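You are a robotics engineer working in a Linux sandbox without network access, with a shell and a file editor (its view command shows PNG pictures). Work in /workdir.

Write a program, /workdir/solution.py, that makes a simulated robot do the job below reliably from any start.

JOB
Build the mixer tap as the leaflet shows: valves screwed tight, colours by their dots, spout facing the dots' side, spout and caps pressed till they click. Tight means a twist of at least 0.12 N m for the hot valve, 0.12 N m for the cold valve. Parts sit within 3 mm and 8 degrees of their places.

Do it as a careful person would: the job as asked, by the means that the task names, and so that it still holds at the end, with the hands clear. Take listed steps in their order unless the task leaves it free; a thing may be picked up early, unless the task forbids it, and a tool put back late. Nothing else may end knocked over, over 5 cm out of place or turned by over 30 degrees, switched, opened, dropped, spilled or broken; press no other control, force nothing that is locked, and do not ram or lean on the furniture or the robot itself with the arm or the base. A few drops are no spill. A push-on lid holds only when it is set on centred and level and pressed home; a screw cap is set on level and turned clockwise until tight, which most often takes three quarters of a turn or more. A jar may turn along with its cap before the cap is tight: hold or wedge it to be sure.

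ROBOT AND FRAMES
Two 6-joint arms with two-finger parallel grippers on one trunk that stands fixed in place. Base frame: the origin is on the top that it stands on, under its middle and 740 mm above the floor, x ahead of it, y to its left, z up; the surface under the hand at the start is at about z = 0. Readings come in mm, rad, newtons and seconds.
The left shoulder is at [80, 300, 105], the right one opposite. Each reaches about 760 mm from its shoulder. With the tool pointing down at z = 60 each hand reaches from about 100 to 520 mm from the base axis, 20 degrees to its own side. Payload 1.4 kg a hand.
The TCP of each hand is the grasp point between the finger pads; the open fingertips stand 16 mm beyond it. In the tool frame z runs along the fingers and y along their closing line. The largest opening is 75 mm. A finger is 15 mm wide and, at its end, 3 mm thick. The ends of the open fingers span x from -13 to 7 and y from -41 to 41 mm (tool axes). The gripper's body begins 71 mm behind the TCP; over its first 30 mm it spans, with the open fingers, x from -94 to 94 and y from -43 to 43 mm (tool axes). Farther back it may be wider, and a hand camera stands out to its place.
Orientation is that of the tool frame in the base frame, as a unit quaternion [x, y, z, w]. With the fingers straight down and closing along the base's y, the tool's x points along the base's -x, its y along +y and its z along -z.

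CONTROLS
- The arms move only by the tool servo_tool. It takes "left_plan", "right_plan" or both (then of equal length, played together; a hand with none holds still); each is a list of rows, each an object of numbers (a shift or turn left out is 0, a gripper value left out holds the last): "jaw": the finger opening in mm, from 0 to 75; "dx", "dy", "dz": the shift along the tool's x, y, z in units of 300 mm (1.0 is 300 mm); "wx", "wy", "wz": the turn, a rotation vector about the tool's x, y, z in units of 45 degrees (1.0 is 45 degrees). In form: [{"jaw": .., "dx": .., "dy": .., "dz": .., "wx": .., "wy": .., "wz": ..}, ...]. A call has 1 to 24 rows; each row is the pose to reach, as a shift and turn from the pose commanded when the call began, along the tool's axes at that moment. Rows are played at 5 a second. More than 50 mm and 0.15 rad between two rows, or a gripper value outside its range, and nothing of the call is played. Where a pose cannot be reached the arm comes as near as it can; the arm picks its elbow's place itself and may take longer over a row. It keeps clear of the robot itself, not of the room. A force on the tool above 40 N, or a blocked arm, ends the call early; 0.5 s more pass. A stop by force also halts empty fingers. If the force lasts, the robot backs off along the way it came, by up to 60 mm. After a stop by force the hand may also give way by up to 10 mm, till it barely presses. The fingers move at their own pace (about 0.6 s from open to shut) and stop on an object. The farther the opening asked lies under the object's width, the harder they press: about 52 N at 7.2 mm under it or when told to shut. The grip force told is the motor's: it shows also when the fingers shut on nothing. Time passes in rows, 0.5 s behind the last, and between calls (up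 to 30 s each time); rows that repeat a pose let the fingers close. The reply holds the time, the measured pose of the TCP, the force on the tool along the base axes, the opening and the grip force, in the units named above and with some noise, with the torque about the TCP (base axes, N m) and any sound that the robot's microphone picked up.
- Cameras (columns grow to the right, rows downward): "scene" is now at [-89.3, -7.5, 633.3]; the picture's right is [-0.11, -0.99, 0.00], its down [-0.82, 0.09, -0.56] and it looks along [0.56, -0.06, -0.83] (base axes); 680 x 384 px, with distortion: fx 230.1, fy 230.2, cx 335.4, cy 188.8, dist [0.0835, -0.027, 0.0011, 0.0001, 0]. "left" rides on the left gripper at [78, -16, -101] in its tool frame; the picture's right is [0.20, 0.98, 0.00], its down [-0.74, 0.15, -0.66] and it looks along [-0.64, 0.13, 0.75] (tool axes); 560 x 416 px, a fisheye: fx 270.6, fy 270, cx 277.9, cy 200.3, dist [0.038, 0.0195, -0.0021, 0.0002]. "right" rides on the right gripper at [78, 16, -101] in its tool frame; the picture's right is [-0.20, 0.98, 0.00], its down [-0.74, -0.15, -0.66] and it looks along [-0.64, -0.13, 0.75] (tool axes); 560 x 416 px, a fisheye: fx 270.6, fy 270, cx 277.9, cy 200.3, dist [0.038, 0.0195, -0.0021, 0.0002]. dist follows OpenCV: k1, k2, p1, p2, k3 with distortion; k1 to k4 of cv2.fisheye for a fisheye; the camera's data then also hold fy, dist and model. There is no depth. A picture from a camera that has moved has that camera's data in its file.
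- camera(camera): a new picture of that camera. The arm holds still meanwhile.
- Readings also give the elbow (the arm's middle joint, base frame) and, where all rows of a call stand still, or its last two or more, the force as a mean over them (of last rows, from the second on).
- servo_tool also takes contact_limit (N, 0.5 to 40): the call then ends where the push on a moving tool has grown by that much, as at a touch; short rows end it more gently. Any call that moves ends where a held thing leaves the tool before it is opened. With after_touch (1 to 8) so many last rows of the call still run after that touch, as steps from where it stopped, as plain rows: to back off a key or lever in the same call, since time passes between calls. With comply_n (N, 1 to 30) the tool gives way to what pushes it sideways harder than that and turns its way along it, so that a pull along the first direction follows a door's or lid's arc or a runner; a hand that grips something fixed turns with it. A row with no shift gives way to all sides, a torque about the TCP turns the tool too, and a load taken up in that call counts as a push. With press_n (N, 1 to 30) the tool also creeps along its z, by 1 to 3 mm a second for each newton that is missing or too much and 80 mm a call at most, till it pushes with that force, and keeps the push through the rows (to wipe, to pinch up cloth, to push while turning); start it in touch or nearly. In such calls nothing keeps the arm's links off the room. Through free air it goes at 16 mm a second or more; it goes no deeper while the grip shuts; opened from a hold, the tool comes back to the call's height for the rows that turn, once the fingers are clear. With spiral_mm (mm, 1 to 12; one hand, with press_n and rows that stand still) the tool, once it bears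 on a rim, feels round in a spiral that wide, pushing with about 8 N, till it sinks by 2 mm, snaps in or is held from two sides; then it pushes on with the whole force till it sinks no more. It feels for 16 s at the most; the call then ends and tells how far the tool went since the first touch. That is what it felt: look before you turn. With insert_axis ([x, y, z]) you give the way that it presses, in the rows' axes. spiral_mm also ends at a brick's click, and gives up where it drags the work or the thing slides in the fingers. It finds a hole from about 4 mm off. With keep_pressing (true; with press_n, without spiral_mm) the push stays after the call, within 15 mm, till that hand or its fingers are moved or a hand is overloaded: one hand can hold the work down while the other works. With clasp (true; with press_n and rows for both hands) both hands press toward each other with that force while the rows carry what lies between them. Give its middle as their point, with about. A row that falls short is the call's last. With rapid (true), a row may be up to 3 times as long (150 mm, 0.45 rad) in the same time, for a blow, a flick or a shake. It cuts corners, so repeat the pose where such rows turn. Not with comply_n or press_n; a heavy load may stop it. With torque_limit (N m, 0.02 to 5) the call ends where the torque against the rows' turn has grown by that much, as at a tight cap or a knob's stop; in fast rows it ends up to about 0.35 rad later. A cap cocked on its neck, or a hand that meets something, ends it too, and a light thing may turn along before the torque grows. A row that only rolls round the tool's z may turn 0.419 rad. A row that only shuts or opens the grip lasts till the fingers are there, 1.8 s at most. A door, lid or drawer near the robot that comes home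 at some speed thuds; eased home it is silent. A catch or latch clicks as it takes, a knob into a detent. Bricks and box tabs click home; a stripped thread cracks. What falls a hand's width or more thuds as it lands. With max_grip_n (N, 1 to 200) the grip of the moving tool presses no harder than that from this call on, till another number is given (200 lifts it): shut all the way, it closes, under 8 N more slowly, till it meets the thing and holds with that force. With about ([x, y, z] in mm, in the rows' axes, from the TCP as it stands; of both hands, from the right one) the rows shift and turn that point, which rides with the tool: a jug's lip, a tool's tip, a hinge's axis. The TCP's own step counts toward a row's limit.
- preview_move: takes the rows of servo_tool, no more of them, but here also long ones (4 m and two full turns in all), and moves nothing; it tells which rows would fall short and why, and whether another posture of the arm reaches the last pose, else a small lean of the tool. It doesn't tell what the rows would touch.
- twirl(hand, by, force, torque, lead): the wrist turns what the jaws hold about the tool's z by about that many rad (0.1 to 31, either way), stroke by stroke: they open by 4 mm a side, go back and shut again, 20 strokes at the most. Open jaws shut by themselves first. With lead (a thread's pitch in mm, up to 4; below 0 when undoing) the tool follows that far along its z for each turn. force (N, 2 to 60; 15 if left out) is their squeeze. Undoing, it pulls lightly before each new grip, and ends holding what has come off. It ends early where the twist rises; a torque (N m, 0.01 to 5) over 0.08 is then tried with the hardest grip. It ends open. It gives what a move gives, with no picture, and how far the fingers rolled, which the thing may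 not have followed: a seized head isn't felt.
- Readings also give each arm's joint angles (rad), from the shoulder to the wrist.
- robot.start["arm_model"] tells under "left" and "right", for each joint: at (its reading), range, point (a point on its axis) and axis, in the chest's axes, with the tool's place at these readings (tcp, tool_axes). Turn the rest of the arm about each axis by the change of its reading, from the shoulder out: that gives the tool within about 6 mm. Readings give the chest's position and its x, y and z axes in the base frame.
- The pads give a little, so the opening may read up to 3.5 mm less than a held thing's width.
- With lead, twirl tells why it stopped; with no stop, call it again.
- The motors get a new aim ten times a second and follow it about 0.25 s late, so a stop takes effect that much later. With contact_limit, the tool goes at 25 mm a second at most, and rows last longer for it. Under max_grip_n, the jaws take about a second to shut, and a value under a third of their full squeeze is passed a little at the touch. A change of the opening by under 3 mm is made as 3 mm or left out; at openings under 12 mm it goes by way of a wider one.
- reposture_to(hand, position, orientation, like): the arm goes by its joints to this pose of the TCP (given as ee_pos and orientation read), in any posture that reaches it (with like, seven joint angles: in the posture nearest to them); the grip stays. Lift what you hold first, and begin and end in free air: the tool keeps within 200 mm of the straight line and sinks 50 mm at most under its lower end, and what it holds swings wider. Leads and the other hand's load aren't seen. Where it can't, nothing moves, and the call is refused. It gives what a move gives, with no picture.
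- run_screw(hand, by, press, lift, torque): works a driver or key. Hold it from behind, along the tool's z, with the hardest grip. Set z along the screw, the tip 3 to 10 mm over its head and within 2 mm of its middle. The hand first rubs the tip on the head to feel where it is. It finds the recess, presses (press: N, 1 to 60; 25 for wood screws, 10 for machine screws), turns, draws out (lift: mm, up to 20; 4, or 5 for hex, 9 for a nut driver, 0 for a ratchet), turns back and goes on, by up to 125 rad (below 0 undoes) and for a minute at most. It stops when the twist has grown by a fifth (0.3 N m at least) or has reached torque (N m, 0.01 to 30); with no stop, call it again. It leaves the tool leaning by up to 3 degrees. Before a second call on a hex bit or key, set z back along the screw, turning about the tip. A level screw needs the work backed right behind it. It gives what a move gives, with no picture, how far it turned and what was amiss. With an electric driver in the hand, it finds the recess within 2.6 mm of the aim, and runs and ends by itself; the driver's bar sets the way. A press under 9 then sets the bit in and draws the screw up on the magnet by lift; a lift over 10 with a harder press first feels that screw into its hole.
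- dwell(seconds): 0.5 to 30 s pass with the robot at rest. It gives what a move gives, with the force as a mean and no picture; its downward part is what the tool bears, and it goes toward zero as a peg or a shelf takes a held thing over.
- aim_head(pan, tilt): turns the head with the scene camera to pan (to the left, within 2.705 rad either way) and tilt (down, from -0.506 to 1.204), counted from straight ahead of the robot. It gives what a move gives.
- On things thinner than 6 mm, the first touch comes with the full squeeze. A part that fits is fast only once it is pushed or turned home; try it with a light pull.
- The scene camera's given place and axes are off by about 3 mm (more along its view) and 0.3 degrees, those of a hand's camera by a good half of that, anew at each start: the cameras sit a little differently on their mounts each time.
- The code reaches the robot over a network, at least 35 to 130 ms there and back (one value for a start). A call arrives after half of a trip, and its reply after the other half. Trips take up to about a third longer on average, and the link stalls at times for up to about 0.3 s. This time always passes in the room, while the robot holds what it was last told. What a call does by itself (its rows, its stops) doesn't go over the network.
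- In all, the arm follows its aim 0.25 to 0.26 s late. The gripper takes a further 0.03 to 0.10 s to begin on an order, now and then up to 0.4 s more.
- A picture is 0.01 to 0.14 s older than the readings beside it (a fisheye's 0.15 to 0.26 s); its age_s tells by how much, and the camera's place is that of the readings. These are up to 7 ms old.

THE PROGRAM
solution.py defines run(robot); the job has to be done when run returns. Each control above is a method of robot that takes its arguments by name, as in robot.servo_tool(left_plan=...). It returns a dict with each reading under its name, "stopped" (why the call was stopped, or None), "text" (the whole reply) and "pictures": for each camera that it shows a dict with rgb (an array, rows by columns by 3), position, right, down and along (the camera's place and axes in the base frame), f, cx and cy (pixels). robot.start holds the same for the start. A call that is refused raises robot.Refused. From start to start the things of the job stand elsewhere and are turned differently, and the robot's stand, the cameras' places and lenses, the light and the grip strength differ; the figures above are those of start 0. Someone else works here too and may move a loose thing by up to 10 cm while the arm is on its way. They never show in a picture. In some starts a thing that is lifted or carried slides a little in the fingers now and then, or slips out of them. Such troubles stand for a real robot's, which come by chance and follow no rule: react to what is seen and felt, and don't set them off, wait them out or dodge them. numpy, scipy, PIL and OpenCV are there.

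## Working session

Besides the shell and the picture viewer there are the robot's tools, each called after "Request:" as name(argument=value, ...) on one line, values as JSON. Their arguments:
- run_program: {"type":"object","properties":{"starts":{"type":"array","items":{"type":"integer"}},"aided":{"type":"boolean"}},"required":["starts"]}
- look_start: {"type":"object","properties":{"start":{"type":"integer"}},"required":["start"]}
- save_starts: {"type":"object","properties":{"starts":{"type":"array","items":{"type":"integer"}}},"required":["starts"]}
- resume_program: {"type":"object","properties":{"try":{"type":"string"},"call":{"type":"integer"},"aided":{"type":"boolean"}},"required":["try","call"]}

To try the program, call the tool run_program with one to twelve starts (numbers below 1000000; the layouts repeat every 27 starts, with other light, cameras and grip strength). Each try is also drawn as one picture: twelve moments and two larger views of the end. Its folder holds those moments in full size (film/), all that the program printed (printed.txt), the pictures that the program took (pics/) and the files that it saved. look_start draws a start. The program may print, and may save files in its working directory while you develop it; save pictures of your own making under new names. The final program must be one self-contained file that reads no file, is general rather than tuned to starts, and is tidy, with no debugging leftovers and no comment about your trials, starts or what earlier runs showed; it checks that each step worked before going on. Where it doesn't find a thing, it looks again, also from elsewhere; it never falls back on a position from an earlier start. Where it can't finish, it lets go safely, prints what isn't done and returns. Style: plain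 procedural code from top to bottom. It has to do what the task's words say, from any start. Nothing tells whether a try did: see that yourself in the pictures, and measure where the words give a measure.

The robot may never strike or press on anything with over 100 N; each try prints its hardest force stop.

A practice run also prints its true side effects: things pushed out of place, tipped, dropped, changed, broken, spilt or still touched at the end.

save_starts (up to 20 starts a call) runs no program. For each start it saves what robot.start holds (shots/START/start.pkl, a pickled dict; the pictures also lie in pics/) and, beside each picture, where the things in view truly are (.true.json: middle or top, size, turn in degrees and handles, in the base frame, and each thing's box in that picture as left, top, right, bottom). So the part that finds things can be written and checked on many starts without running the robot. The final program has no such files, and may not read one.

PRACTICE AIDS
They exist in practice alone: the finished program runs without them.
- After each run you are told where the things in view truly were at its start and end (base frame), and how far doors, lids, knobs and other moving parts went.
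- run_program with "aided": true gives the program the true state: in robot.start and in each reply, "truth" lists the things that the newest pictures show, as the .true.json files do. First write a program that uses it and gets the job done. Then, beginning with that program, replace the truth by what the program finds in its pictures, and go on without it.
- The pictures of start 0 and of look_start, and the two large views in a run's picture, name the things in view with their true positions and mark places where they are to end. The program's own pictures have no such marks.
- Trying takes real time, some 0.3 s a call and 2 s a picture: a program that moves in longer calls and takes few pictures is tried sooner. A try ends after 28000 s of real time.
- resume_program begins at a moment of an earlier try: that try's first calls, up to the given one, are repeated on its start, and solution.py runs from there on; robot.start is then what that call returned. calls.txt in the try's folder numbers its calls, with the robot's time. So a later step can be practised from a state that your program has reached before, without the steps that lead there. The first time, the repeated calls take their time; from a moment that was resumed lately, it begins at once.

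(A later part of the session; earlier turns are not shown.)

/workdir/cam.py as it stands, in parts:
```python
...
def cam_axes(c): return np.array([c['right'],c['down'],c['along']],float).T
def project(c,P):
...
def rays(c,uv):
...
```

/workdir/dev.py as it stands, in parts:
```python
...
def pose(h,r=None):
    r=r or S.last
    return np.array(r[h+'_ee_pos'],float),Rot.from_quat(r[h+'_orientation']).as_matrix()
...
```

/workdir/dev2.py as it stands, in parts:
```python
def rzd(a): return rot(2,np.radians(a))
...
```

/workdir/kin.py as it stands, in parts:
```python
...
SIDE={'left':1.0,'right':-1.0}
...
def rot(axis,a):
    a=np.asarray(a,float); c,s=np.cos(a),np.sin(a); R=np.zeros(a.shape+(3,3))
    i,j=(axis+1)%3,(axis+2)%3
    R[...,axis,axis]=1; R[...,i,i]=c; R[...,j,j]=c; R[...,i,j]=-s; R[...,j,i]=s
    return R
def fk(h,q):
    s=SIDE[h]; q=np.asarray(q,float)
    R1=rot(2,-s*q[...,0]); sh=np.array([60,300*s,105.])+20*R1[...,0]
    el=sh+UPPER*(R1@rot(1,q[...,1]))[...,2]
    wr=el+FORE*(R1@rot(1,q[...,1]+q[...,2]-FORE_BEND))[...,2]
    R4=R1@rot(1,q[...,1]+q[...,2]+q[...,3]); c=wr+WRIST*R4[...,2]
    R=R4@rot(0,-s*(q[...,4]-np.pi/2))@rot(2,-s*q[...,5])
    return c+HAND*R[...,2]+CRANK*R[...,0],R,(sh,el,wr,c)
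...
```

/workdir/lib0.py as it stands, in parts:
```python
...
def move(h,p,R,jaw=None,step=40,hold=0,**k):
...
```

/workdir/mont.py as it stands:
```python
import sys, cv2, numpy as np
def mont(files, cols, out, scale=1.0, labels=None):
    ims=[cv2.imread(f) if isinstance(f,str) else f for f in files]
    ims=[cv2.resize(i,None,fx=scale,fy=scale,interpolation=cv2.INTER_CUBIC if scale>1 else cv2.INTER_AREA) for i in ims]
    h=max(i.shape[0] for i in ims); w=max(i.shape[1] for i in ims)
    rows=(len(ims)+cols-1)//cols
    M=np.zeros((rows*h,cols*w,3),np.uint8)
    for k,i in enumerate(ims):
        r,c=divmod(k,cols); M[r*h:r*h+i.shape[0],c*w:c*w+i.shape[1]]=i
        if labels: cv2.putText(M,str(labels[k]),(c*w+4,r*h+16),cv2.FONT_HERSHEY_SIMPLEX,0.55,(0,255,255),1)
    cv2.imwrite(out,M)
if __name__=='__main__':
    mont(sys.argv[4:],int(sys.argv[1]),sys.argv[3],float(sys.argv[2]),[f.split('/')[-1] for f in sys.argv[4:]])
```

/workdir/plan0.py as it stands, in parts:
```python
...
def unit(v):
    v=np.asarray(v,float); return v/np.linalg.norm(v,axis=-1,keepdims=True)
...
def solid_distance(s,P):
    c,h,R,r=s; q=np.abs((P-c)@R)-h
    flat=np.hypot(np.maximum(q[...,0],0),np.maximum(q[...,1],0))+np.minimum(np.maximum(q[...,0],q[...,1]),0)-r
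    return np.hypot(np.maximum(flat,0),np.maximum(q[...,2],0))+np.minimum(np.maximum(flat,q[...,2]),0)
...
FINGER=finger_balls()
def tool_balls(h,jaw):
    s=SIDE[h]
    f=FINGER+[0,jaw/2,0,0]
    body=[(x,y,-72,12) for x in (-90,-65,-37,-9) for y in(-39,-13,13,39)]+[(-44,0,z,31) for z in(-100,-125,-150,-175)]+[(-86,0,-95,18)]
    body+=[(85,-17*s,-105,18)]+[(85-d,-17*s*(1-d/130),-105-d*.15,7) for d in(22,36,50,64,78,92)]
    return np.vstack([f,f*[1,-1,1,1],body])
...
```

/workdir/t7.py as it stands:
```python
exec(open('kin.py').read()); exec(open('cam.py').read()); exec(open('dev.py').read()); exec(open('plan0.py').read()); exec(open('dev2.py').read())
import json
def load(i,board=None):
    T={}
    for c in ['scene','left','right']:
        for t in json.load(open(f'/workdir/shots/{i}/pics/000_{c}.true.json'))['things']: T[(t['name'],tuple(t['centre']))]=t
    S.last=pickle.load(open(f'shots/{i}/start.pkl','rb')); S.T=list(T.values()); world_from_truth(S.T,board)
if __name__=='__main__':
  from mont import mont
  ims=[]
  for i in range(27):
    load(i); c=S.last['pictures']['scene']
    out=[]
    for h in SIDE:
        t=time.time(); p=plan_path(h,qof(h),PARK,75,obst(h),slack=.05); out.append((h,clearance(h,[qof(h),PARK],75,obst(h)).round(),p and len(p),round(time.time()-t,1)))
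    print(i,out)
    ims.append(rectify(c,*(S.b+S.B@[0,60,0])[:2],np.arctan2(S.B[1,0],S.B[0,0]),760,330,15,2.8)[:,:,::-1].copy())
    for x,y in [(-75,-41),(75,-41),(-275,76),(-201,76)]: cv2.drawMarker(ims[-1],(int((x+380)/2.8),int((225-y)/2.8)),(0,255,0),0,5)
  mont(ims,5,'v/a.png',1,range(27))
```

Request:
run_program(starts=[22,8,12,25], aided=true)

```text
start 22: the program ran to its end; ended at 194 s after 110 calls; force stops 0; side effects: none; picture: runs/020_start22/film.png
truly, at the start (base frame, mm): valve cover middle [639.0, 321.0, 13.0], turned 62.0 degrees; cross handle middle [468.0, 494.0, 9.0], turned -2.0 degrees; valve cover middle [160.0, -34.0, 13.0], turned 105.0 degrees; cross handle middle [354.0, -54.0, 9.0], turned -161.0 degrees; hot valve middle [315.0, 275.0, 11.0], turned 111.0 degrees; index cap middle [69.0, -149.0, 6.0], turned 7.0 degrees; cold valve middle [431.0, 318.0, 11.0], turned 84.0 degrees; index cap middle [611.0, 450.0, 6.0], turned -106.0 degrees; spout middle [260.0, -104.0, 88.0], turned -135.0 degrees; tap leaflet middle [593.0, -114.0, 133.0], turned -131.0 degrees
truly, at the end (base frame, mm): valve cover middle [639.0, 321.0, 13.0], turned 62.0 degrees; cross handle middle [468.0, 494.0, 9.0], turned -2.0 degrees; valve cover middle [160.0, -34.0, 13.0], turned 105.0 degrees; cross handle middle [354.0, -54.0, 9.0], turned -161.0 degrees; hot valve middle [315.0, 275.0, 11.0], turned 111.0 degrees; index cap middle [69.0, -149.0, 6.0], turned 7.0 degrees; cold valve middle [431.0, 318.0, 11.0], turned 84.0 degrees; index cap middle [611.0, 450.0, 6.0], turned -106.0 degrees; spout middle [260.0, -104.0, 88.0], turned -135.0 degrees

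start 8: the program ran to its end; ended at 199 s after 112 calls; force stops 0; side effects: none; picture: runs/020_start8/film.png
truly, at the start (base frame, mm): valve cover middle [191.0, -62.0, 13.0], turned 42.0 degrees; cross handle middle [114.0, -18.0, 9.0], turned -150.0 degrees; valve cover middle [745.0, -275.0, 13.0], turned 113.0 degrees; cross handle middle [336.0, -363.0, 9.0], turned -33.0 degrees; hot valve middle [354.0, -89.0, 11.0], turned 66.0 degrees; index cap middle [534.0, -511.0, 6.0], turned 28.0 degrees; cold valve middle [297.0, -28.0, 42.0], turned 100.0 degrees; index cap middle [139.0, -81.0, 6.0], turned 37.0 degrees; spout middle [599.0, -306.0, 88.0], turned -45.0 degrees; tap leaflet middle [593.0, -11.0, 133.0], turned -45.0 degrees
truly, at the end (base frame, mm): valve cover middle [191.0, -62.0, 13.0], turned 42.0 degrees; cross handle middle [114.0, -18.0, 9.0], turned -150.0 degrees; valve cover middle [745.0, -275.0, 13.0], turned 113.0 degrees; cross handle middle [336.0, -363.0, 9.0], turned -33.0 degrees; hot valve middle [354.0, -89.0, 11.0], turned 66.0 degrees; index cap middle [534.0, -511.0, 6.0], turned 28.0 degrees; cold valve middle [297.0, -28.0, 42.0], turned 100.0 degrees; index cap middle [139.0, -81.0, 6.0], turned 37.0 degrees; spout middle [599.0, -306.0, 88.0], turned -45.0 degrees

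start 12: the program ran to its end; ended at 201 s after 113 calls; force stops 0; side effects: none; picture: runs/020_start12/film.png
truly, at the start (base frame, mm): valve cover middle [289.0, -366.0, 13.0], turned 125.0 degrees; cross handle middle [249.0, -294.0, 9.0], turned 70.0 degrees; valve cover middle [675.0, -396.0, 13.0], turned -9.0 degrees; cross handle middle [585.0, -509.0, 9.0], turned -111.0 degrees; hot valve middle [323.0, -76.0, 11.0], turned -158.0 degrees; index cap middle [551.0, -689.0, 6.0], turned 60.0 degrees; cold valve middle [402.0, -39.0, 11.0], turned -78.0 degrees; index cap middle [232.0, 134.0, 6.0], turned -170.0 degrees; spout middle [599.0, -306.0, 88.0], turned -45.0 degrees; tap leaflet middle [548.0, 49.0, 133.0], turned -39.0 degrees
truly, at the end (base frame, mm): valve cover middle [289.0, -366.0, 13.0], turned 125.0 degrees; cross handle middle [249.0, -294.0, 9.0], turned 70.0 degrees; valve cover middle [675.0, -396.0, 13.0], turned -9.0 degrees; cross handle middle [585.0, -509.0, 9.0], turned -111.0 degrees; hot valve middle [323.0, -76.0, 11.0], turned -158.0 degrees; index cap middle [551.0, -689.0, 6.0], turned 60.0 degrees; cold valve middle [402.0, -39.0, 11.0], turned -78.0 degrees; index cap middle [232.0, 134.0, 6.0], turned -170.0 degrees; spout middle [599.0, -306.0, 88.0], turned -45.0 degrees

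start 25: the program ran to its end; ended at 211 s after 118 calls; force stops 0; side effects: none; picture: runs/020_start25/film.png
truly, at the start (base frame, mm): valve cover middle [500.0, 117.0, 13.0], turned -80.0 degrees; cross handle middle [191.0, 219.0, 9.0], turned -7.0 degrees; valve cover middle [158.0, -64.0, 13.0], turned -77.0 degrees; cross handle middle [405.0, 22.0, 9.0], turned 159.0 degrees; hot valve middle [567.0, 97.0, 11.0], turned 43.0 degrees; index cap middle [145.0, -162.0, 6.0], turned -146.0 degrees; cold valve middle [638.0, 188.0, 11.0], turned -130.0 degrees; index cap middle [551.0, 341.0, 6.0], turned -47.0 degrees; spout middle [260.0, -104.0, 88.0], turned -135.0 degrees; tap leaflet middle [587.0, -131.0, 133.0], turned -136.0 degrees
truly, at the end (base frame, mm): valve cover middle [500.0, 117.0, 13.0], turned -80.0 degrees; cross handle middle [191.0, 219.0, 9.0], turned -7.0 degrees; valve cover middle [158.0, -64.0, 13.0], turned -77.0 degrees; cross handle middle [405.0, 22.0, 9.0], turned 159.0 degrees; hot valve middle [567.0, 97.0, 11.0], turned 43.0 degrees; index cap middle [145.0, -162.0, 6.0], turned -146.0 degrees; cold valve middle [638.0, 188.0, 11.0], turned -130.0 degrees; index cap middle [551.0, 341.0, 6.0], turned -47.0 degrees; spout middle [260.0, -104.0, 88.0], turned -135.0 degrees
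```

```bash
cd /workdir && cat > t10.py <<'E'
exec(open("t7.py").read().rsplit("if __name__",1)[0])
from scipy.optimize import least_squares
import itertools,sys
CORN=np.array(list(itertools.product([-.5,.5],repeat=3)))
def corners(t): return np.array(t['centre'])+(CORN*t['size'])@(rzd(t['yaw'])@rot(1,np.radians(t['tilt']))).T
def truecam(c):
    T=[t for t in c['truth'] if 'box' in t and t['name']!='tap leaflet' and t['tilt']==0]
    T=[t for t in T if min(t['box'][:2])>-30 and t['box'][2]<590 and t['box'][3]<446]
    if len(T)<3: return None
    P=np.array([corners(t) for t in T]); B=np.array([t['box'] for t in T]); R0=cam_axes(c)
    def res(x):
        u=project(c,(P-c['position']-x[:3])@(Rot.from_rotvec(x[3:]/200).as_matrix()@R0)); return (np.c_[u.min(1),u.max(1)]-B).ravel()
    s=least_squares(res,np.zeros(6)); return s.x,np.sqrt(np.mean(s.fun**2)),len(T),P,B
if __name__=='__main__':
    L,S_=pickle.load(open(sys.argv[1]+'/log.pkl','rb'))
    for c in S_[:26]:
        o=truecam(c)
        if o: print(c['hand'],np.delete(c['read'][c['hand']+'_joint angles'],2).round(1),o[0][:3].round(1),np.degrees(o[0][3:]/200).round(1),round(o[1],2),o[2])
E
python3 t10.py runs/020_start22
```

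```text
(no output)
```

```bash
cd /workdir && python3 - <<'E'
import pickle
L,S=pickle.load(open('runs/020_start22/log.pkl','rb'))
print(len(S)); 
for c in S[:3]: print([(t['name'],t.get('box')) for t in c['truth']])
E
ls runs/020_start22/pics | head; cat shots/22/pics/000_left.true.json | head -50
```

```text
52
[('valve cover', None), ('cross handle', None), ('valve cover', None), ('cross handle', None), ('hot valve', None), ('index cap', None), ('cold valve', None), ('index cap', None), ('spout', None), ('tap leaflet', None)]
[('valve cover', None), ('cross handle', None), ('valve cover', None), ('cross handle', None), ('hot valve', None), ('index cap', None), ('cold valve', None), ('index cap', None), ('spout', None)]
[('valve cover', None), ('cross handle', None), ('valve cover', None), ('cross handle', None), ('hot valve', None), ('index cap', None), ('cold valve', None), ('index cap', None), ('spout', None), ('tap leaflet', None)]
000_left.json
000_left.png
000_right.json
000_right.png
000_scene.json
000_scene.png
008_left.json
008_left.png
010_left.json
010_left.png
{"time_s": 0.0, "things": [{"name": "valve cover", "centre": [639.0, 321.0, 13.0], "size": [37.0, 37.0, 26.0], "yaw": 62.0, "tilt": 0, "foot_top_z": [0.0, 26.0], "box": [93, 301, 110, 322]}, {"name": "cross handle", "centre": [468.0, 494.0, 9.0], "size": [58.0, 58.0, 17.0], "yaw": -2.0, "tilt": 0, "foot_top_z": [0.0, 17.0], "box": [177, 268, 199, 293]}, {"name": "valve cover", "centre": [160.0, -34.0, 13.0], "size": [37.0, 37.0, 26.0], "yaw": 105.0, "tilt": 0, "foot_top_z": [0.0, 26.0]}, {"name": "cross handle", "centre": [354.0, -54.0, 9.0], "size": [58.0, 58.0, 17.0], "yaw": -161.0, "tilt": 0, "foot_top_z": [0.0, 17.0]}, {"name": "hot valve", "centre": [315.0, 275.0, 11.0], "size": [25.0, 25.0, 70.0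], "yaw": 111.0, "tilt": 98, "foot_top_z": [-6.0, 28.0], "box": [-11, 150, 27, 177]}, {"name": "index cap", "centre": [69.0, -149.0, 6.0], "size": [19.0, 19.0, 12.0], "yaw": 7.0, "tilt": 0, "foot_top_z": [0.0, 13.0]}, {"name": "cold valve", "centre": [431.0, 318.0, 11.0], "size": [25.0, 25.0, 70.0], "yaw": 84.0, "tilt": 98, "foot_top_z": [-6.0, 28.0], "box": [38, 225, 84, 247]}, {"name": "index cap", "centre": [611.0, 450.0, 6.0], "size": [19.0, 19.0, 12.0], "yaw": -106.0, "tilt": 0, "foot_top_z": [0.0, 13.0]}, {"name": "spout", "centre": [260.0, -104.0, 88.0], "size": [32.0, 118.0, 161.0], "yaw": -135.0, "tilt": 0, "foot_top_z": [7.0, 168.0]}, {"name": "tap leaflet", "centre": [593.0, -114.0, 133.0], "size": [420.0, 193.0, 265.0], "yaw": -131.0, "tilt": 0, "foot_top_z": [0.0, 265.0], "box": [-52, 220, 65, 421]}]}
```

```bash
cd /workdir && python3 - <<'E'
import pickle,cv2,numpy as np
from mont import mont
ims=[]
for i in range(30):
    c=pickle.load(open(f'shots/{i}/start.pkl','rb'))['pictures']['scene']
    ims.append(c['rgb'][40:340,140:540,::-1].copy())
mont(ims,6,'v/a.png',.62,range(30))
E
```

```text
(no output)
```

View /workdir/v/a.png

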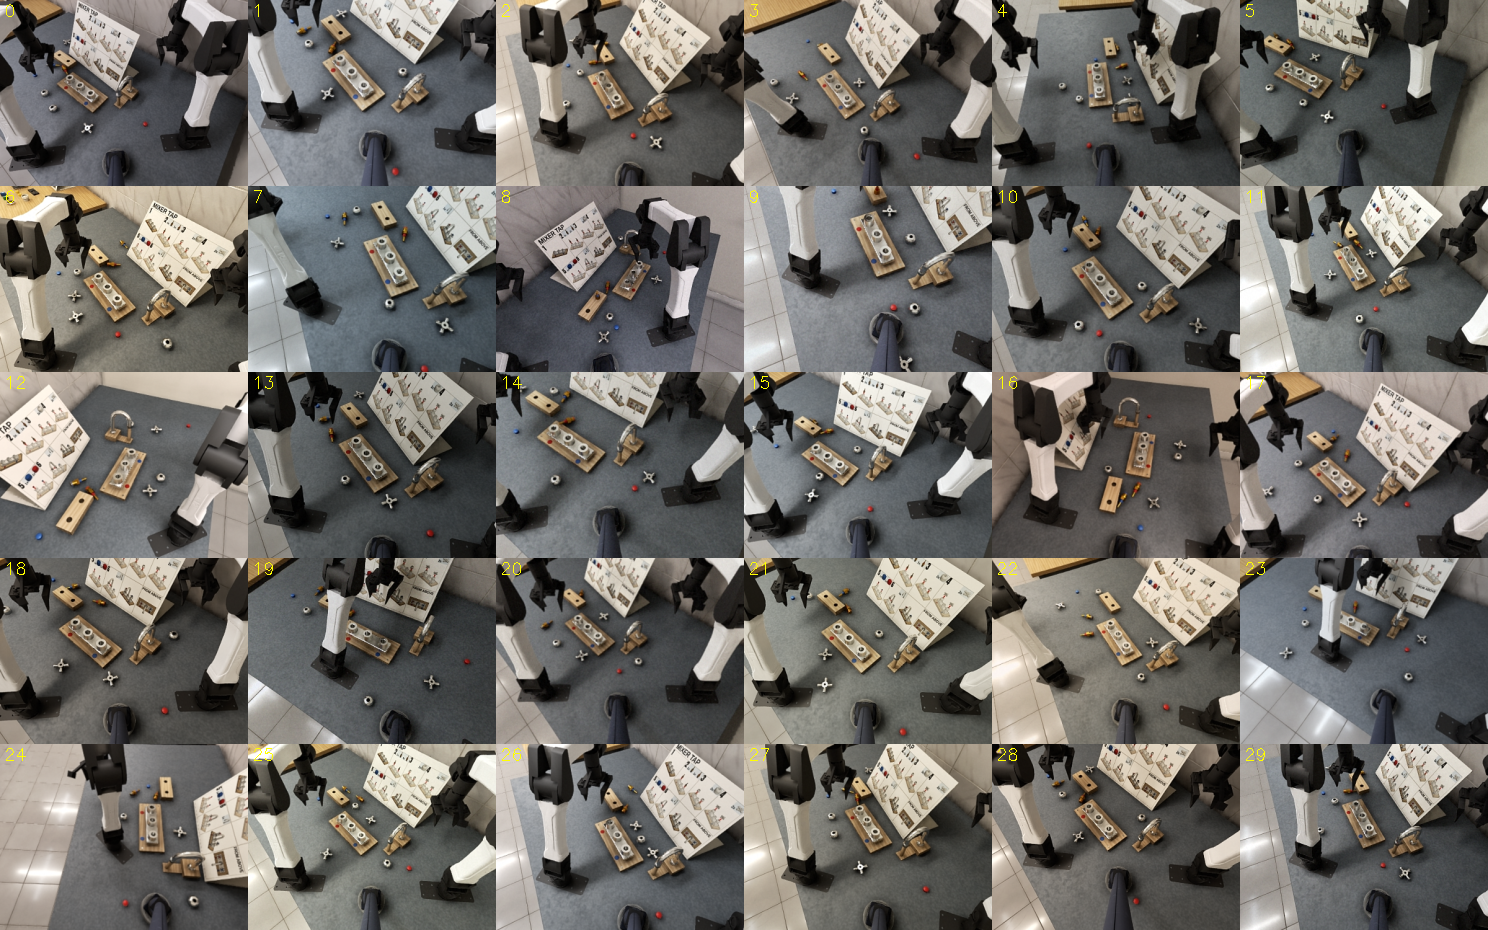

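```bash
cd /workdir && python3 - <<'E'
import pickle,cv2,numpy as np
from mont import mont
ims=[]
for st in(22,8,12,25):
    L,S=pickle.load(open(f'runs/020_start{st}/log.pkl','rb'))
    ims+=[S[i]['rgb'][::-1,::-1,::-1].copy() for i in(1,9,30,40)]
mont(ims,4,'v/a.png',.62,range(16))
E
```

```text
(no output)
```

View /workdir/v/a.png

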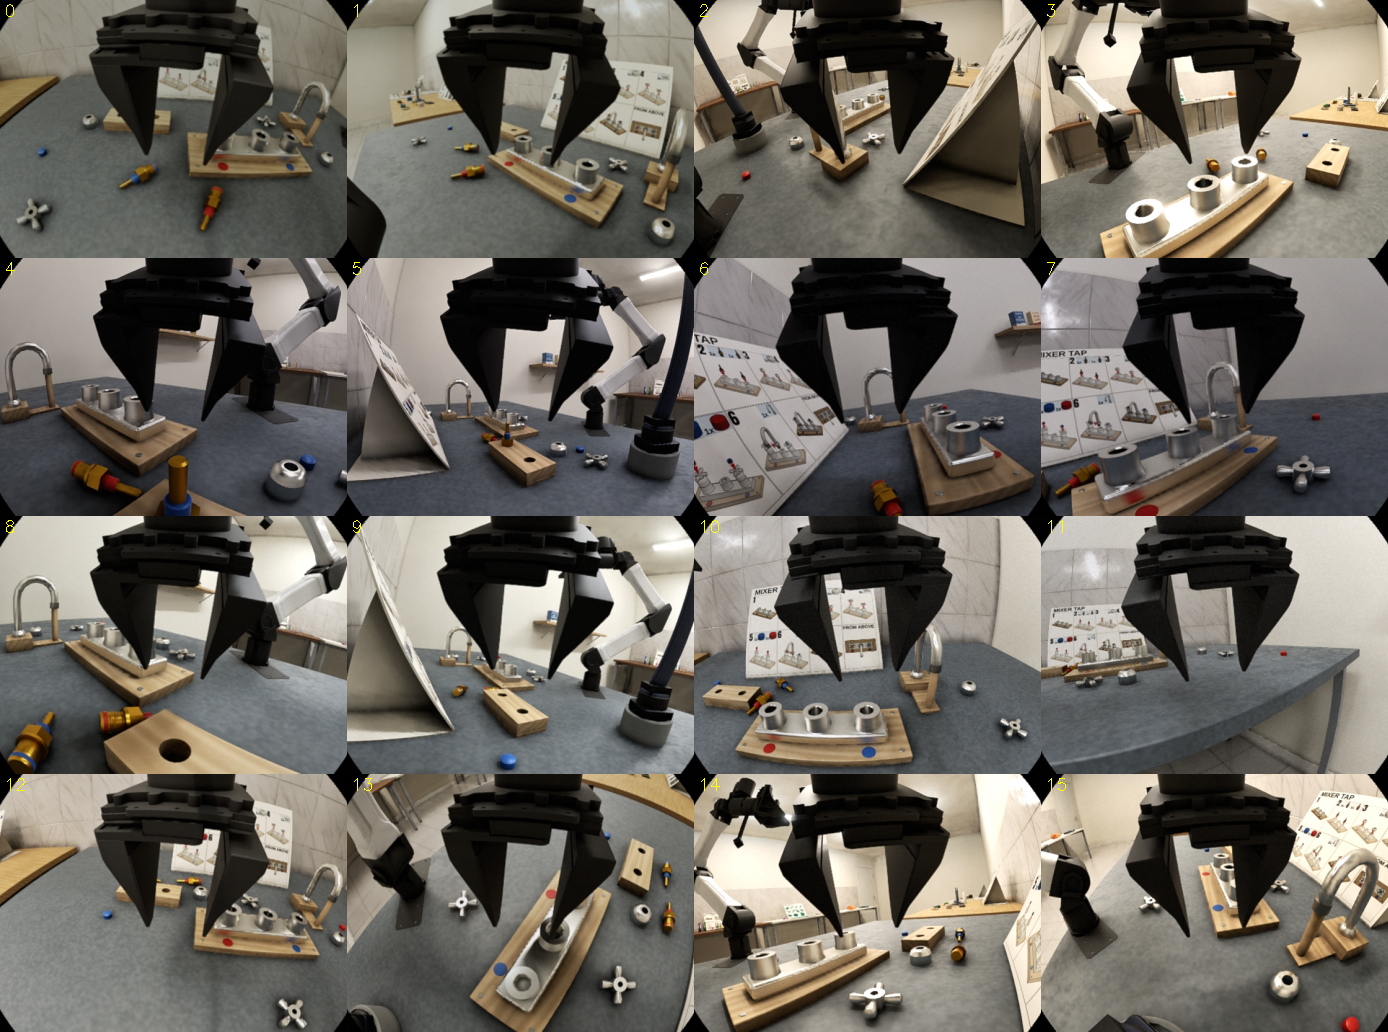

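```bash
cd /workdir && cat > vis.py <<'E'
# ---------------------------------------------------------------- pictures
PLAIN, WARM, RED, BLUE, DARK = range(5)
def turn(w): return Rot.from_rotvec(w).as_matrix()
def pixels(pic,P): return project(pic,(P-pic['eye'])@pic['axes'])
def gripper_mask(pic,h,jaw):
    p,R=pic['tool']; balls=tool_balls(h,jaw); n=len(FINGER); mask=np.zeros(pic['rgb'].shape[:2],np.uint8)
    spokes=np.vstack([np.eye(3),-np.eye(3)])
    for group in(balls[:n],balls[n:2*n],balls[2*n:2*n+21]):
        P=(group[:,None,:3]+(group[:,None,3:]+1.5)*spokes).reshape(-1,3)
        cv2.fillConvexPoly(mask,cv2.convexHull(project(pic,(p+P@R.T-pic['position'])@cam_axes(pic)).astype(np.int32)),1)
    return mask>0
def blocked(eye,P,solids,start=2.5):
    d=eye-P; L=np.linalg.norm(d,axis=-1,keepdims=True); d=d/L; hit=np.zeros(len(P),bool)
    for s in solids:
        t=((s[0]-P)*d).sum(-1); size=np.linalg.norm(s[1]+[s[3],s[3],0])
        k=np.nonzero(~hit&(np.linalg.norm(P+t[:,None]*d-s[0],axis=1)<size)&(t>-size))[0]
        t=np.maximum(t[k]-size,start)
        for _ in range(14):
            if not len(k): break
            gap=solid_distance(s,P[k]+t[:,None]*d[k]); hit[k[(gap<0.05)&(t<L[k,0])]]=True
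            t=t+np.maximum(gap,0)*1.1+0.3; keep=(gap>=0.05)&(gap<3*size); k,t=k[keep],t[keep]
    return hit
def develop(pic,solids=()):
    rgb=pic['rgb'].astype(np.float32); H,W=rgb.shape[:2]
    ok=np.zeros((H,W),bool); ok[2:-2,2:-2]=True
    if pic['model']=='fisheye':
        v,u=np.mgrid[:H,:W]; rim=np.hypot(u-pic['cx'],v-pic['cy'])
        ok&=~gripper_mask(pic,pic['hand'],pic['jaw'])&(rim<292)
    uv=np.argwhere(ok[::8,::8])[:,::-1]*8; d=rays(pic,uv)@pic['axes'].T
    P=pic['eye']-d*(pic['eye'][2]/np.minimum(d[:,2],-1e-3))[:,None]
    on=(np.abs(P[:,0]-330)<330)&(np.abs(P[:,1])<450); on[on]=~blocked(pic['eye'],P[on],solids)
    colours=rgb[uv[on,1],uv[on,0]] if on.sum()>30 else rgb[ok]
    bright=colours.sum(1); lo,hi=np.percentile(bright,[15,70]); table=np.median(colours[(bright>=lo)&(bright<=hi)],0)+2
    img=cv2.GaussianBlur(rgb/table.astype(np.float32),(0,0),0.7); total=img.sum(2)+0.35
    pic.update(img=img,ok=ok,table=table,warm=(img[...,0]-img[...,2])/total,red=(img[...,0]-img[...,1])/total)
    return pic
def sample(image,uv,how=cv2.INTER_LINEAR):
    flat=uv.reshape(-1,2).astype(np.float32); n=len(flat); flat=np.resize(flat,(n//1024+1,1024,2))
    out=cv2.remap(image,flat,None,how,borderMode=cv2.BORDER_REPLICATE)
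    return out.reshape((-1,)+image.shape[2:])[:n].reshape(uv.shape[:-1]+image.shape[2:])
def usable(pic,uv): return sample(pic['ok'].astype(np.uint8),uv,cv2.INTER_NEAREST)>0
def edge_response(pic,uv,normal,kind,width=0.6):
    inner,outer=sample(pic['img'],uv-width*normal,cv2.INTER_CUBIC),sample(pic['img'],uv+width*normal,cv2.INTER_CUBIC)
    step=np.linalg.norm(inner-outer,axis=-1)
    a,b=uv-(width+1.4)*normal,uv+(width+1.4)*normal
    warm=sample(pic['warm'],a)-sample(pic['warm'],b); red=sample(pic['red'],a)-sample(pic['red'],b)
    gate=np.select([kind==WARM,kind==RED,kind==BLUE,kind==DARK],[warm/.08,red/.10,-warm/.10,(outer-inner).sum(-1)/(step+1e-6)],1.0)
    return step*np.clip(gate,0,1)*usable(pic,a)*usable(pic,b)
# ---------------------------------------------------------------- outlines: rows of point, tangent, outward, kind
def outline(P,T,N,kind):
    return np.column_stack([P,np.broadcast_to(T,P.shape),np.broadcast_to(N,P.shape),np.broadcast_to(kind,len(P))])
def straight(a,b,out,kind,gap=5):
    a,b=np.array(a,float),np.array(b,float); n=max(2,int(np.linalg.norm(b-a)/gap))
    return outline(a+(np.arange(n)[:,None]+.5)/n*(b-a),unit(b-a),out,kind)
def ring(centre,r,kind,gap=2.5):
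    a=np.linspace(0,2*np.pi,max(10,int(2*np.pi*r/gap)),endpoint=False); out=np.c_[np.cos(a),np.sin(a),0*a]
    return outline(centre+r*out,np.cross([0,0,1],out),out,kind)
def box_outline(eye,centre,half,kind):
    rows=[]; e=eye-centre; I=np.eye(3)
    for i,j,k in((0,1,2),(1,2,0),(2,0,1)):
        for a in(-1,1):
            for b in(-1,1):
                if (a*e[i]>half[i])!=(b*e[j]>half[j]):
                    mid=centre+a*half[i]*I[i]+b*half[j]*I[j]; rows.append(straight(mid-half[k]*I[k],mid+half[k]*I[k],a*I[i]+b*I[j],kind))
    return np.vstack(rows)
def board_outline(eye):
    rows=[box_outline(eye,np.array([0,0,7.5]),[135,55,7.5],WARM),ring([-75,-41,15],10,RED),ring([75,-41,15],10,BLUE)]
    rows+=[ring([x,y,15],4,PLAIN) for x in(-123,123) for y in(-42,42)]
    for x in(-75,0,75): rows+=[ring([x,0,61.3],19,PLAIN,3.5),ring([x,0,61.3],10.3 if x else 11.3,PLAIN,3.5)]
    return np.vstack(rows)
def laid_out(pic,rows,o,R):
    P=o+rows[:,:3]@R.T; uv=pixels(pic,P); t=pixels(pic,P+.05*rows[:,3:6]@R.T)-uv; out=pixels(pic,P+.05*rows[:,6:9]@R.T)-uv
    n=unit(t[:,::-1]*[-1,1]+1e-12); return P,uv,n*np.where((n*out).sum(1)<0,-1,1)[:,None]
def seen_outline(pic,shape,o,R,solids):
    rows=shape((pic['eye']-o)@R); P,uv,_=laid_out(pic,rows,o,R)
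    return rows[(unit(P-pic['eye'])@pic['axes'][:,2]>.3)&~blocked(pic['eye'],P,solids)]
def best_shifts(pic,rows,o,R,reach,count=3):
    P,uv,n=laid_out(pic,rows[::max(1,len(rows)//130)],o,R); kind=rows[::max(1,len(rows)//130),9]
    g=np.arange(-reach,reach+.1,2.); shifts=np.stack(np.meshgrid(g,g),-1)
    score=np.minimum(edge_response(pic,uv+shifts[:,:,None],n,kind,1.8),.5)@np.where(kind==PLAIN,.35,1)
    score=score.astype(np.float32); peaks=np.argwhere(score>=cv2.dilate(score,np.ones((5,5))))
    peaks=peaks[np.argsort(-score[peaks[:,0],peaks[:,1]])[:count]]
    return uv.mean(0),shifts[peaks[:,0],peaks[:,1]]
def cross_matrix(v): return np.cross(np.eye(3),v)
def fit_outline(pic,shape,o,R,cov,solids,x=None,reaches=(6,4,3,2,1.5,1.5)):
    x=np.zeros(6) if x is None else x.copy(); prior=np.linalg.inv(cov); info=np.zeros((6,6)); support=0; count=0
    for reach in reaches:
        o1,R1=o+x[:3],turn(x[3:])@R; move=lambda s:(o1+turn(x[3:])@(s[0]-o),s[1],turn(x[3:])@s[2],s[3])
        rows=seen_outline(pic,shape,o1,R1,[move(s) for s in solids[0]]+solids[1]); P,uv,n=laid_out(pic,rows,o1,R1)
        keep=usable(pic,uv+2*n)&usable(pic,uv-2*n); rows,P,uv,n=rows[keep],P[keep],uv[keep],n[keep]; count=len(rows)
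        if count<8: support=0; break
        s=np.arange(-reach-.5,reach+.6,.25); E=edge_response(pic,uv[:,None]+s[:,None]*n[:,None],n[:,None],rows[:,9:])
        peak=np.zeros_like(E); peak[:,1:-1]=E[:,1:-1]*((E[:,1:-1]>=E[:,:-2])&(E[:,1:-1]>E[:,2:]))
        j=np.clip((np.sqrt(peak)*np.exp(-.5*(s/reach)**2)).argmax(1),1,len(s)-2); i=np.arange(count)
        a,b,c=E[i,j-1],E[i,j],E[i,j+1]; off=s[j]+.125*np.clip((a-c)/np.minimum(a-2*b+c,-1e-9),-1,1)
        weight=np.clip((peak[i,j]-.04)/.15,0,1)
        G=np.stack([((pixels(pic,P+.05*e)-uv)*n).sum(1)/.05 for e in np.eye(3)],1); J=np.c_[G,np.cross(P-o1,G)]
        dx=np.zeros(6); scale=max(.45,reach/3.5)
        for _ in range(6):
            w=weight/(1+((off-J@dx)/scale)**2)**1.5/scale**2*.25; info=J.T@(J*w[:,None])
            dx=np.linalg.solve(info+prior,J.T@(w*off)-prior@x)
        x=np.r_[x[:3]+dx[:3],Rot.from_matrix(turn(dx[3:])@turn(x[3:])).as_rotvec()]
        support=(weight*np.exp(-.5*((off-J@dx)/.6)**2)).sum()
    return dict(o=o+x[:3],R=turn(x[3:])@R,x=x,info=info,support=support,share=support/max(count,1),strain=x@prior@x)
def camera_doubt(pic,o,shift,angle):
    A=np.block([[np.eye(3),-cross_matrix(o-pic['eye'])],[np.zeros((3,3)),np.eye(3)]])
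    return A@np.diag([shift**2]*3+[angle**2]*3)@A.T
def search_outline(pic,shape,o,R,cov,solids,reach):
    rows=seen_outline(pic,shape,o,R,solids[0]+solids[1])
    if len(rows)<8: return None
    mid,shifts=best_shifts(pic,rows,o,R,reach); P,uv,n=laid_out(pic,rows,o,R); fits=[]
    G=np.stack([(pixels(pic,P+.05*e)-uv)/.05 for e in np.eye(3)],-1); J=np.concatenate([G,np.cross((P-o)[:,None],G)],-1).mean(0)
    for shift in shifts:
        x=cov@J.T@np.linalg.solve(J@cov@J.T+np.eye(2),shift); fits.append(fit_outline(pic,shape,o,R,cov,solids,x))
    return max(fits,key=lambda f:f['support']-f['strain']*.5)
E
cat > vdev.py <<'E'
exec(open("/workdir/t7.py").read().rsplit("if __name__",1)[0]); exec(open('/workdir/vis.py').read())
from mont import mont
def aspic(c):
    c=dict(c); c['eye']=np.array(c['position']); c['axes']=Rot.from_matrix(cam_axes(c)).as_matrix(); h=c['hand']
    if h!='scene': c['tool']=pose(h,c['read']); c['jaw']=c['read'][h+'_grip_width']; c['q']=np.delete(c['read'][h+'_joint angles'],2)
    return c
def draw(pic,items,zoom=1,crop=None):
    im=pic['rgb'][:,:,::-1].copy(); im[~pic['ok']]//=2; im=cv2.resize(im,None,fx=zoom,fy=zoom,interpolation=cv2.INTER_CUBIC)
    for rows,o,R,col in items:
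        for u in laid_out(pic,rows,o,R)[1]:
            if np.abs(u).max()<2000: cv2.circle(im,tuple((((u+.5)*zoom-.5)*16).astype(int).tolist()),8,col,-1,cv2.LINE_AA,4)
    if crop is not None: im=cv2.getRectSubPix(im,(crop[1],crop[1]),tuple(map(float,crop[0]*zoom)))
    return im[::-1,::-1].copy() if pic['model']=='fisheye' else im
E
cat > t11.py <<'E'
exec(open('vdev.py').read())
import sys
for st in map(int,sys.argv[1:]):
    load(st); L,SH=pickle.load(open(f'runs/020_start{st}/log.pkl','rb')); ims=[]; out=[]
    others=[s for k,v in S.W.items() if k not in('board','wall','leaflet') for s in v]; own=[(s[0],s[1]-.3,s[2],max(s[3]-.5,0)) for s in S.W['board']]
    for c in SH:
        t=time.time(); pic=develop(aspic(c),others+own)
        f=search_outline(pic,board_outline,S.b,S.B,camera_doubt(pic,S.b,12,.06),(own,others),40)
        if f is None: continue
        D=turn(f['x'][3:]); eye=S.b+D.T@(pic['eye']-f['o']); w=-f['x'][3:]
        print(c['hand'],pic['q'].round(1),(eye-pic['eye']).round(1),np.degrees(w).round(1),round(f['support']),round(f['share'],2),round(time.time()-t,1))
        mv=lambda s:(f['o']+D@(s[0]-S.b),s[1],D@s[2],s[3])
        ims.append(draw(pic,[(seen_outline(pic,board_outline,f['o'],f['R'],[mv(s) for s in own]+others),f['o'],f['R'],(0,255,0))])); out.append(({k:pic[k] for k in('hand','q','eye','axes','tool')},f))
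    pickle.dump((S.b,S.B,out),open(f'fit{st}.pkl','wb'))
mont(ims[:12],4,'v/a.png',.7,range(12))
E
python3 t11.py 22 | cut -c1-120 | head -30
```

```text
left [ 0.9 -0.3  1.9  1.1  1.9  0.8] [12.7  2.8  7.6] [ 5.3  2.7 -0.4] 94 0.31 0.2
left [-0.1  0.   1.7  1.3  1.3 -1. ] [11.8 -2.1  3.6] [ 1.7  3.3 -2.5] 226 0.71 0.2
left [1.  0.  1.7 1.3 1.7 0.9] [13.2  9.5 -2. ] [ 4.5  0.4 -2.7] 194 0.71 0.2
left [1.3 0.3 1.5 1.3 2.4 1.6] [14.4 14.4 -3.7] [ 6.1 -0.2 -1.8] 227 0.75 0.2
left [ 1.  -0.2  2.2  0.7  1.9  0.5] [ 2.6 10.9 11.5] [ 2.3  0.6 -1.3] 85 0.26 0.2
left [ 0.3 -0.5  2.2  1.1  0.8 -1. ] [10.5 -1.2 -1.7] [ 3.   1.2 -1.5] 237 0.74 0.2
left [ 0.5  0.2  1.5  1.4  1.5 -1.1] [15.4 -0.1  2.8] [ 2.9  1.6 -2.8] 246 0.72 0.2
left [ 1.3 -0.3  2.   1.1  1.7  0.4] [6.8 7.4 6.4] [ 1.9 -0.3  3.1] 80 0.25 0.2
left [-0.3  0.2  1.5  1.3  1.2 -1.1] [10.3 -3.5  2.8] [ 1.2  3.4 -2.3] 244 0.67 0.2
left [ 1.3 -0.5  2.1  1.3  2.   1.1] [ 0.6 13.   5.3] [ 1.2 -1.   0.4] 70 0.23 0.2
left [1.4 0.1 1.7 1.1 2.4 1.2] [-1.5  0.8 13.5] [ 4.7 -1.1 -1.3] 121 0.39 0.2
left [ 1.2 -0.3  2.3  0.6  1.6  0. ] [6.6 6.9 3. ] [ 1.4 -0.1  3.4] 70 0.26 0.2
left [0.9 0.  1.7 1.2 1.8 0.9] [10.8 10.5 -2.9] [ 4.8  0.7 -2.6] 243 0.75 0.2
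left [ 0.5 -0.3  2.1  0.7  1.7  0.3] [ 7.2 12.   8. ] [ 2.3  4.  -1.5] 79 0.34 0.2
left [-0.   0.6  1.3  1.4  0.9 -1.7] [13.9 -7.2  0.4] [ 1.5  1.8 -2.8] 257 0.72 0.2
left [ 1.3 -0.7  2.2  1.1  1.8  0.4] [ 2.2 19.3  0.7] [ 2.5 -2.2 -1.1] 116 0.33 0.2
left [ 0.6 -0.3  2.3  0.9  1.1 -1.1] [14.7  0.3  0.8] [ 3.7  0.6 -2.1] 140 0.76 0.2
left [ 0.6 -0.2  2.1  0.9  1.6  0.1] [12.   6.9  0.5] [ 4.3  1.7 -2.4] 224 0.76 0.2
left [ 0.5 -0.1  2.   1.1  1.6  0.3] [ 3.4 13.5 -5.7] [ 1.1  0.7 -1.5] 85 0.29 0.2
left [ 0.5 -0.2  2.2  0.6  1.8  0.3] [ 5.4 12.3  6. ] [ 1.6  3.  -1.9] 70 0.3 0.2
left [-0.4 -0.4  2.3  0.8  1.  -0.9] [ 3.6 -5.  -4.2] [ 0.8  2.5 -0.9] 178 0.6 0.2
left [0.5 0.1 1.6 1.4 1.6 0. ] [12.8  5.   3.8] [ 3.4  2.2 -2.9] 274 0.73 0.2
left [ 1.6 -0.7  2.2  1.2  1.9  0.5] [3.6 3.1 1.3] [ 2.8 -2.9  0.7] 113 0.32 0.2
left [-0.4  0.1  1.8  1.4  1.1 -1.8] [ 7.4 -6.8 -4.8] [-0.5  1.9 -2. ] 140 0.68 0.2
left [ 1.3 -0.5  2.3  0.7  2.1  0.6] [-1.1 12.2  4.4] [ 2.2 -2.4 -0.3] 94 0.29 0.2
left [ 1.1 -0.3  2.1  1.2  1.6  0.2] [-0.5 -1.3  1.7] [ 2.7 -0.1  2.7] 65 0.24 0.2
right [1.2 0.1 1.7 0.8 1.7 0.2] [ 3.5 -7.8 -2.8] [-3.9 -3.   1.3] 272 0.82 0.2
right [1.1 0.7 0.7 1.3 1.7 0.3] [ 1.2 -4.4 -3.3] [-4.2 -2.5  1.7] 227 0.84 0.2
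right [ 0.7  0.6  1.   1.   1.3 -0.5] [ 3.1 -3.9  1.8] [-3.9 -1.5  1.1] 143 0.63 0.2
right [ 0.1 -0.   1.9  1.3  1.  -1.7] [ 4.  -3.3  0.8] [-2.   0.   2.1] 86 0.72 0.2
```

View /workdir/v/a.png

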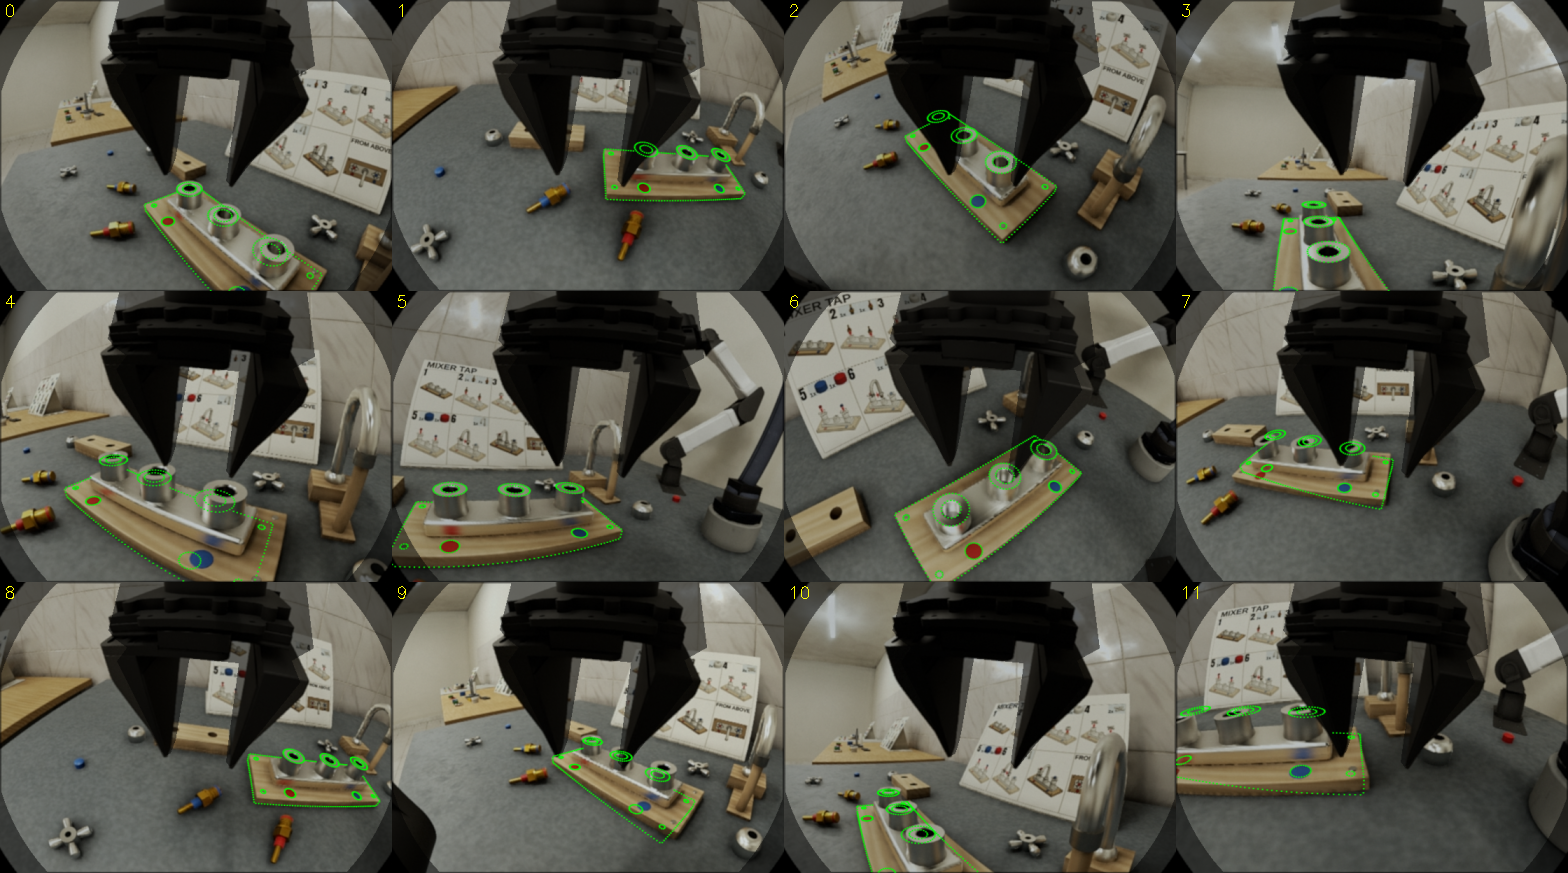

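```bash
cd /workdir && python3 t11.py 8 12 25 > /dev/null; cat > t12.py <<'E'
exec(open('vdev.py').read())
from scipy.optimize import least_squares
import sys
def gravity(h,q):
    # torque levers (arbitrary units) on each joint
    def com(q):
        p,R,(sh,el,wr,c)=fk(h,q); return (1.47*(sh+el)/2+.98*(el+wr)/2+.47*(wr+c)/2+.4*c+.8*(p+R@[-40,0,-110]))[2]*9.81e-3
    return np.array([(com(q+1e-4*e)-com(q))/1e-4 for e in np.eye(6)])
def campose(h,q,x,mode,v):
    s=SIDE[h]; p0,R0,_=fk(h,q); dq=x[:6]/100
    if 'g' in mode: dq=dq+x[18:24]/100*v['g']
    if 's' in mode: dq=dq+x[24:30]/100*(q-[0,0,1.7,1,1.57,0])
    p,R,_=fk(h,q+dq); cp=R0.T@(v['eye']-p0); cR=R0.T@v['axes']
    if 't' in mode: R=R@turn(x[12:15]/100); p=p+R@x[15:18]
    return p+R@(cp+x[6:9]),R@turn(x[9:12]/1000)@cR
def solve(st,mode,verbose=False):
    b,B,out=pickle.load(open(f'fit{st}.pkl','rb')); V=[(v,f) for v,f in out if f['share']>.58 and f['support']>120]
    for v,f in V:
        v['g']=gravity(v['hand'],v['q']); D=turn(f['x'][3:]); v['rel']=(f['R'].T@(v['eye']-f['o']),f['R'].T@v['axes'])
    def errs(x):
        o=b+[x[0],x[1],0]; Bm=rot(2,x[2]/100)@B; E=[]
        for v,f in V:
            e,A=campose(v['hand'],v['q'],x[3:33] if v['hand']=='left' else x[33:],mode,v); Am=Bm@v['rel'][1]; em=o+Bm@v['rel'][0]
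            tip=v['axes'].T@(v['tool'][0]-v['eye'])
            E.append(np.r_[em+Am@tip-e-A@tip,Rot.from_matrix(Am@A.T).as_rotvec()*180/np.pi])
        return np.array(E)
    sig=np.r_[1,1,.1,np.tile(np.r_[[5]*6,[1.5]*3,[3]*3,[5]*3,[10]*3,[1]*6,[3]*6],2)]
    x=least_squares(lambda x:np.r_[(errs(x)/[1,1,1,.3,.3,.3]).ravel(),x/sig],np.zeros(63),loss='soft_l1').x
    E=errs(x); print(st,mode,len(V),'rms',np.sqrt((E**2).mean(0)).round(2),'med',np.median(np.abs(E),0).round(2))
    if verbose:
        print('  board',x[:3])
        for y in(x[3:33],x[33:]): print('  dq deg',np.degrees(y[:6]/100).round(1),'cam',y[6:12].round(1),'g',np.degrees(y[18:24]/100).round(2) if 'g' in mode else '','s',y[24:].round(1) if 's' in mode else '','t',y[12:18].round(1) if 't' in mode else '')
    return V,E
if __name__=='__main__':
  for st in(22,8,12,25):
    for mode in('','g','gs','gt'): solve(st,mode,mode=='g')
E
python3 t12.py
```

```text
22  33 rms [2.02 2.07 2.37 0.48 0.37 0.31] med [1.05 0.49 1.04 0.32 0.27 0.17]
22 g 33 rms [2.03 2.06 2.32 0.46 0.36 0.31] med [1.11 0.56 1.1  0.28 0.21 0.16]
  board [-11.48   1.49   0.43]
  dq deg [ 0.4  1.1 -1.4  3.3  1.7 -2.3] cam [-3.7 -0.3  3.2 -4.  -1.   0.3] g [ 0.    0.06 -0.19 -0.03  0.14 -0.  ] s  t 
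  dq deg [ 1.4 -0.1  0.2  1.2  2.7 -1.8] cam [ 1.5  3.1 -3.2  8.4  0.1 -0.7] g [-0.   -0.04 -0.06 -0.26 -0.13  0.  ] s  t 
22 gs 33 rms [1.75 2.19 2.11 0.43 0.42 0.4 ] med [0.89 0.56 0.59 0.29 0.26 0.17]
22 gt 33 rms [2.08 1.97 2.34 0.47 0.36 0.31] med [0.95 0.66 1.17 0.28 0.22 0.15]
8  29 rms [1.22 2.03 2.52 0.48 0.34 0.21] med [0.55 0.73 0.84 0.2  0.26 0.16]
8 g 29 rms [1.22 1.73 2.42 0.44 0.33 0.2 ] med [0.54 0.78 0.72 0.17 0.2  0.15]
  board [15.86  0.05  0.09]
  dq deg [ 0.6 -0.8  0.1 -2.6  2.2 -4.5] cam [ 3.1  1.4 -1.1 -2.2  1.7 -0.4] g [ 0.   -0.1   0.14 -0.82 -0.32 -0.  ] s  t 
  dq deg [-0.1 -0.6  0.3 -3.8 -2.1 -3.2] cam [-1.2  1.6 -0.6 -0.9 -1.8 -0.8] g [-0.   -0.07  0.1  -0.46 -0.07 -0.  ] s  t 
8 gs 29 rms [1.2  1.64 2.48 0.44 0.32 0.18] med [0.46 0.51 0.57 0.18 0.16 0.13]
8 gt 29 rms [1.2  1.75 2.41 0.44 0.33 0.2 ] med [0.6  0.85 0.65 0.16 0.19 0.12]
12  32 rms [1.32 2.91 1.78 0.29 0.23 0.18] med [0.71 0.91 0.6  0.17 0.12 0.14]
12 g 32 rms [1.3  2.81 1.75 0.27 0.21 0.18] med [0.65 1.02 0.57 0.18 0.11 0.15]
  board [10.36  2.49  2.04]
  dq deg [-2.2  0.8 -0.4  2.6 -0.5 -4.7] cam [ 1.8  0.4  1.7  0.4  1.  -0.1] g [-0.   -0.02  0.18 -1.07 -0.1   0.  ] s  t 
  dq deg [ 1.7 -1.   1.2 -3.7  1.8 -0.5] cam [ 0.7 -0.2 -4.1 -1.2 -1.1  0.1] g [ 0.   -0.07  0.14 -0.28 -0.1  -0.  ] s  t 
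12 gs 32 rms [1.18 2.71 1.52 0.28 0.22 0.23] med [0.79 0.91 0.5  0.15 0.1  0.17]
12 gt 32 rms [1.33 2.74 1.83 0.27 0.21 0.18] med [0.69 1.01 0.63 0.17 0.1  0.15]
25  42 rms [1.04 1.84 1.6  0.31 0.29 0.25] med [0.51 0.51 0.66 0.19 0.21 0.14]
25 g 42 rms [1.01 1.86 1.53 0.25 0.25 0.25] med [0.58 0.43 0.62 0.19 0.22 0.16]
  board [-4.97  1.68  0.59]
  dq deg [0.1 0.9 0.6 1.  2.2 3.8] cam [ 3.2  0.8 -2.  -1.6 -2.3 -0.6] g [ 0.    0.09  0.1  -0.32  0.73 -0.  ] s  t 
  dq deg [ 0.2 -0.   0.3  0.  -0.5 -3.8] cam [ 3.2  0.8 -5.7  2.1  1.5 -0.4] g [ 0.   -0.03 -0.04 -0.28 -0.16  0.  ] s  t 
25 gs 42 rms [0.78 1.87 1.47 0.26 0.24 0.26] med [0.51 0.38 0.76 0.18 0.21 0.13]
25 gt 42 rms [0.98 1.86 1.52 0.25 0.26 0.25] med [0.56 0.49 0.6  0.19 0.2  0.16]
```

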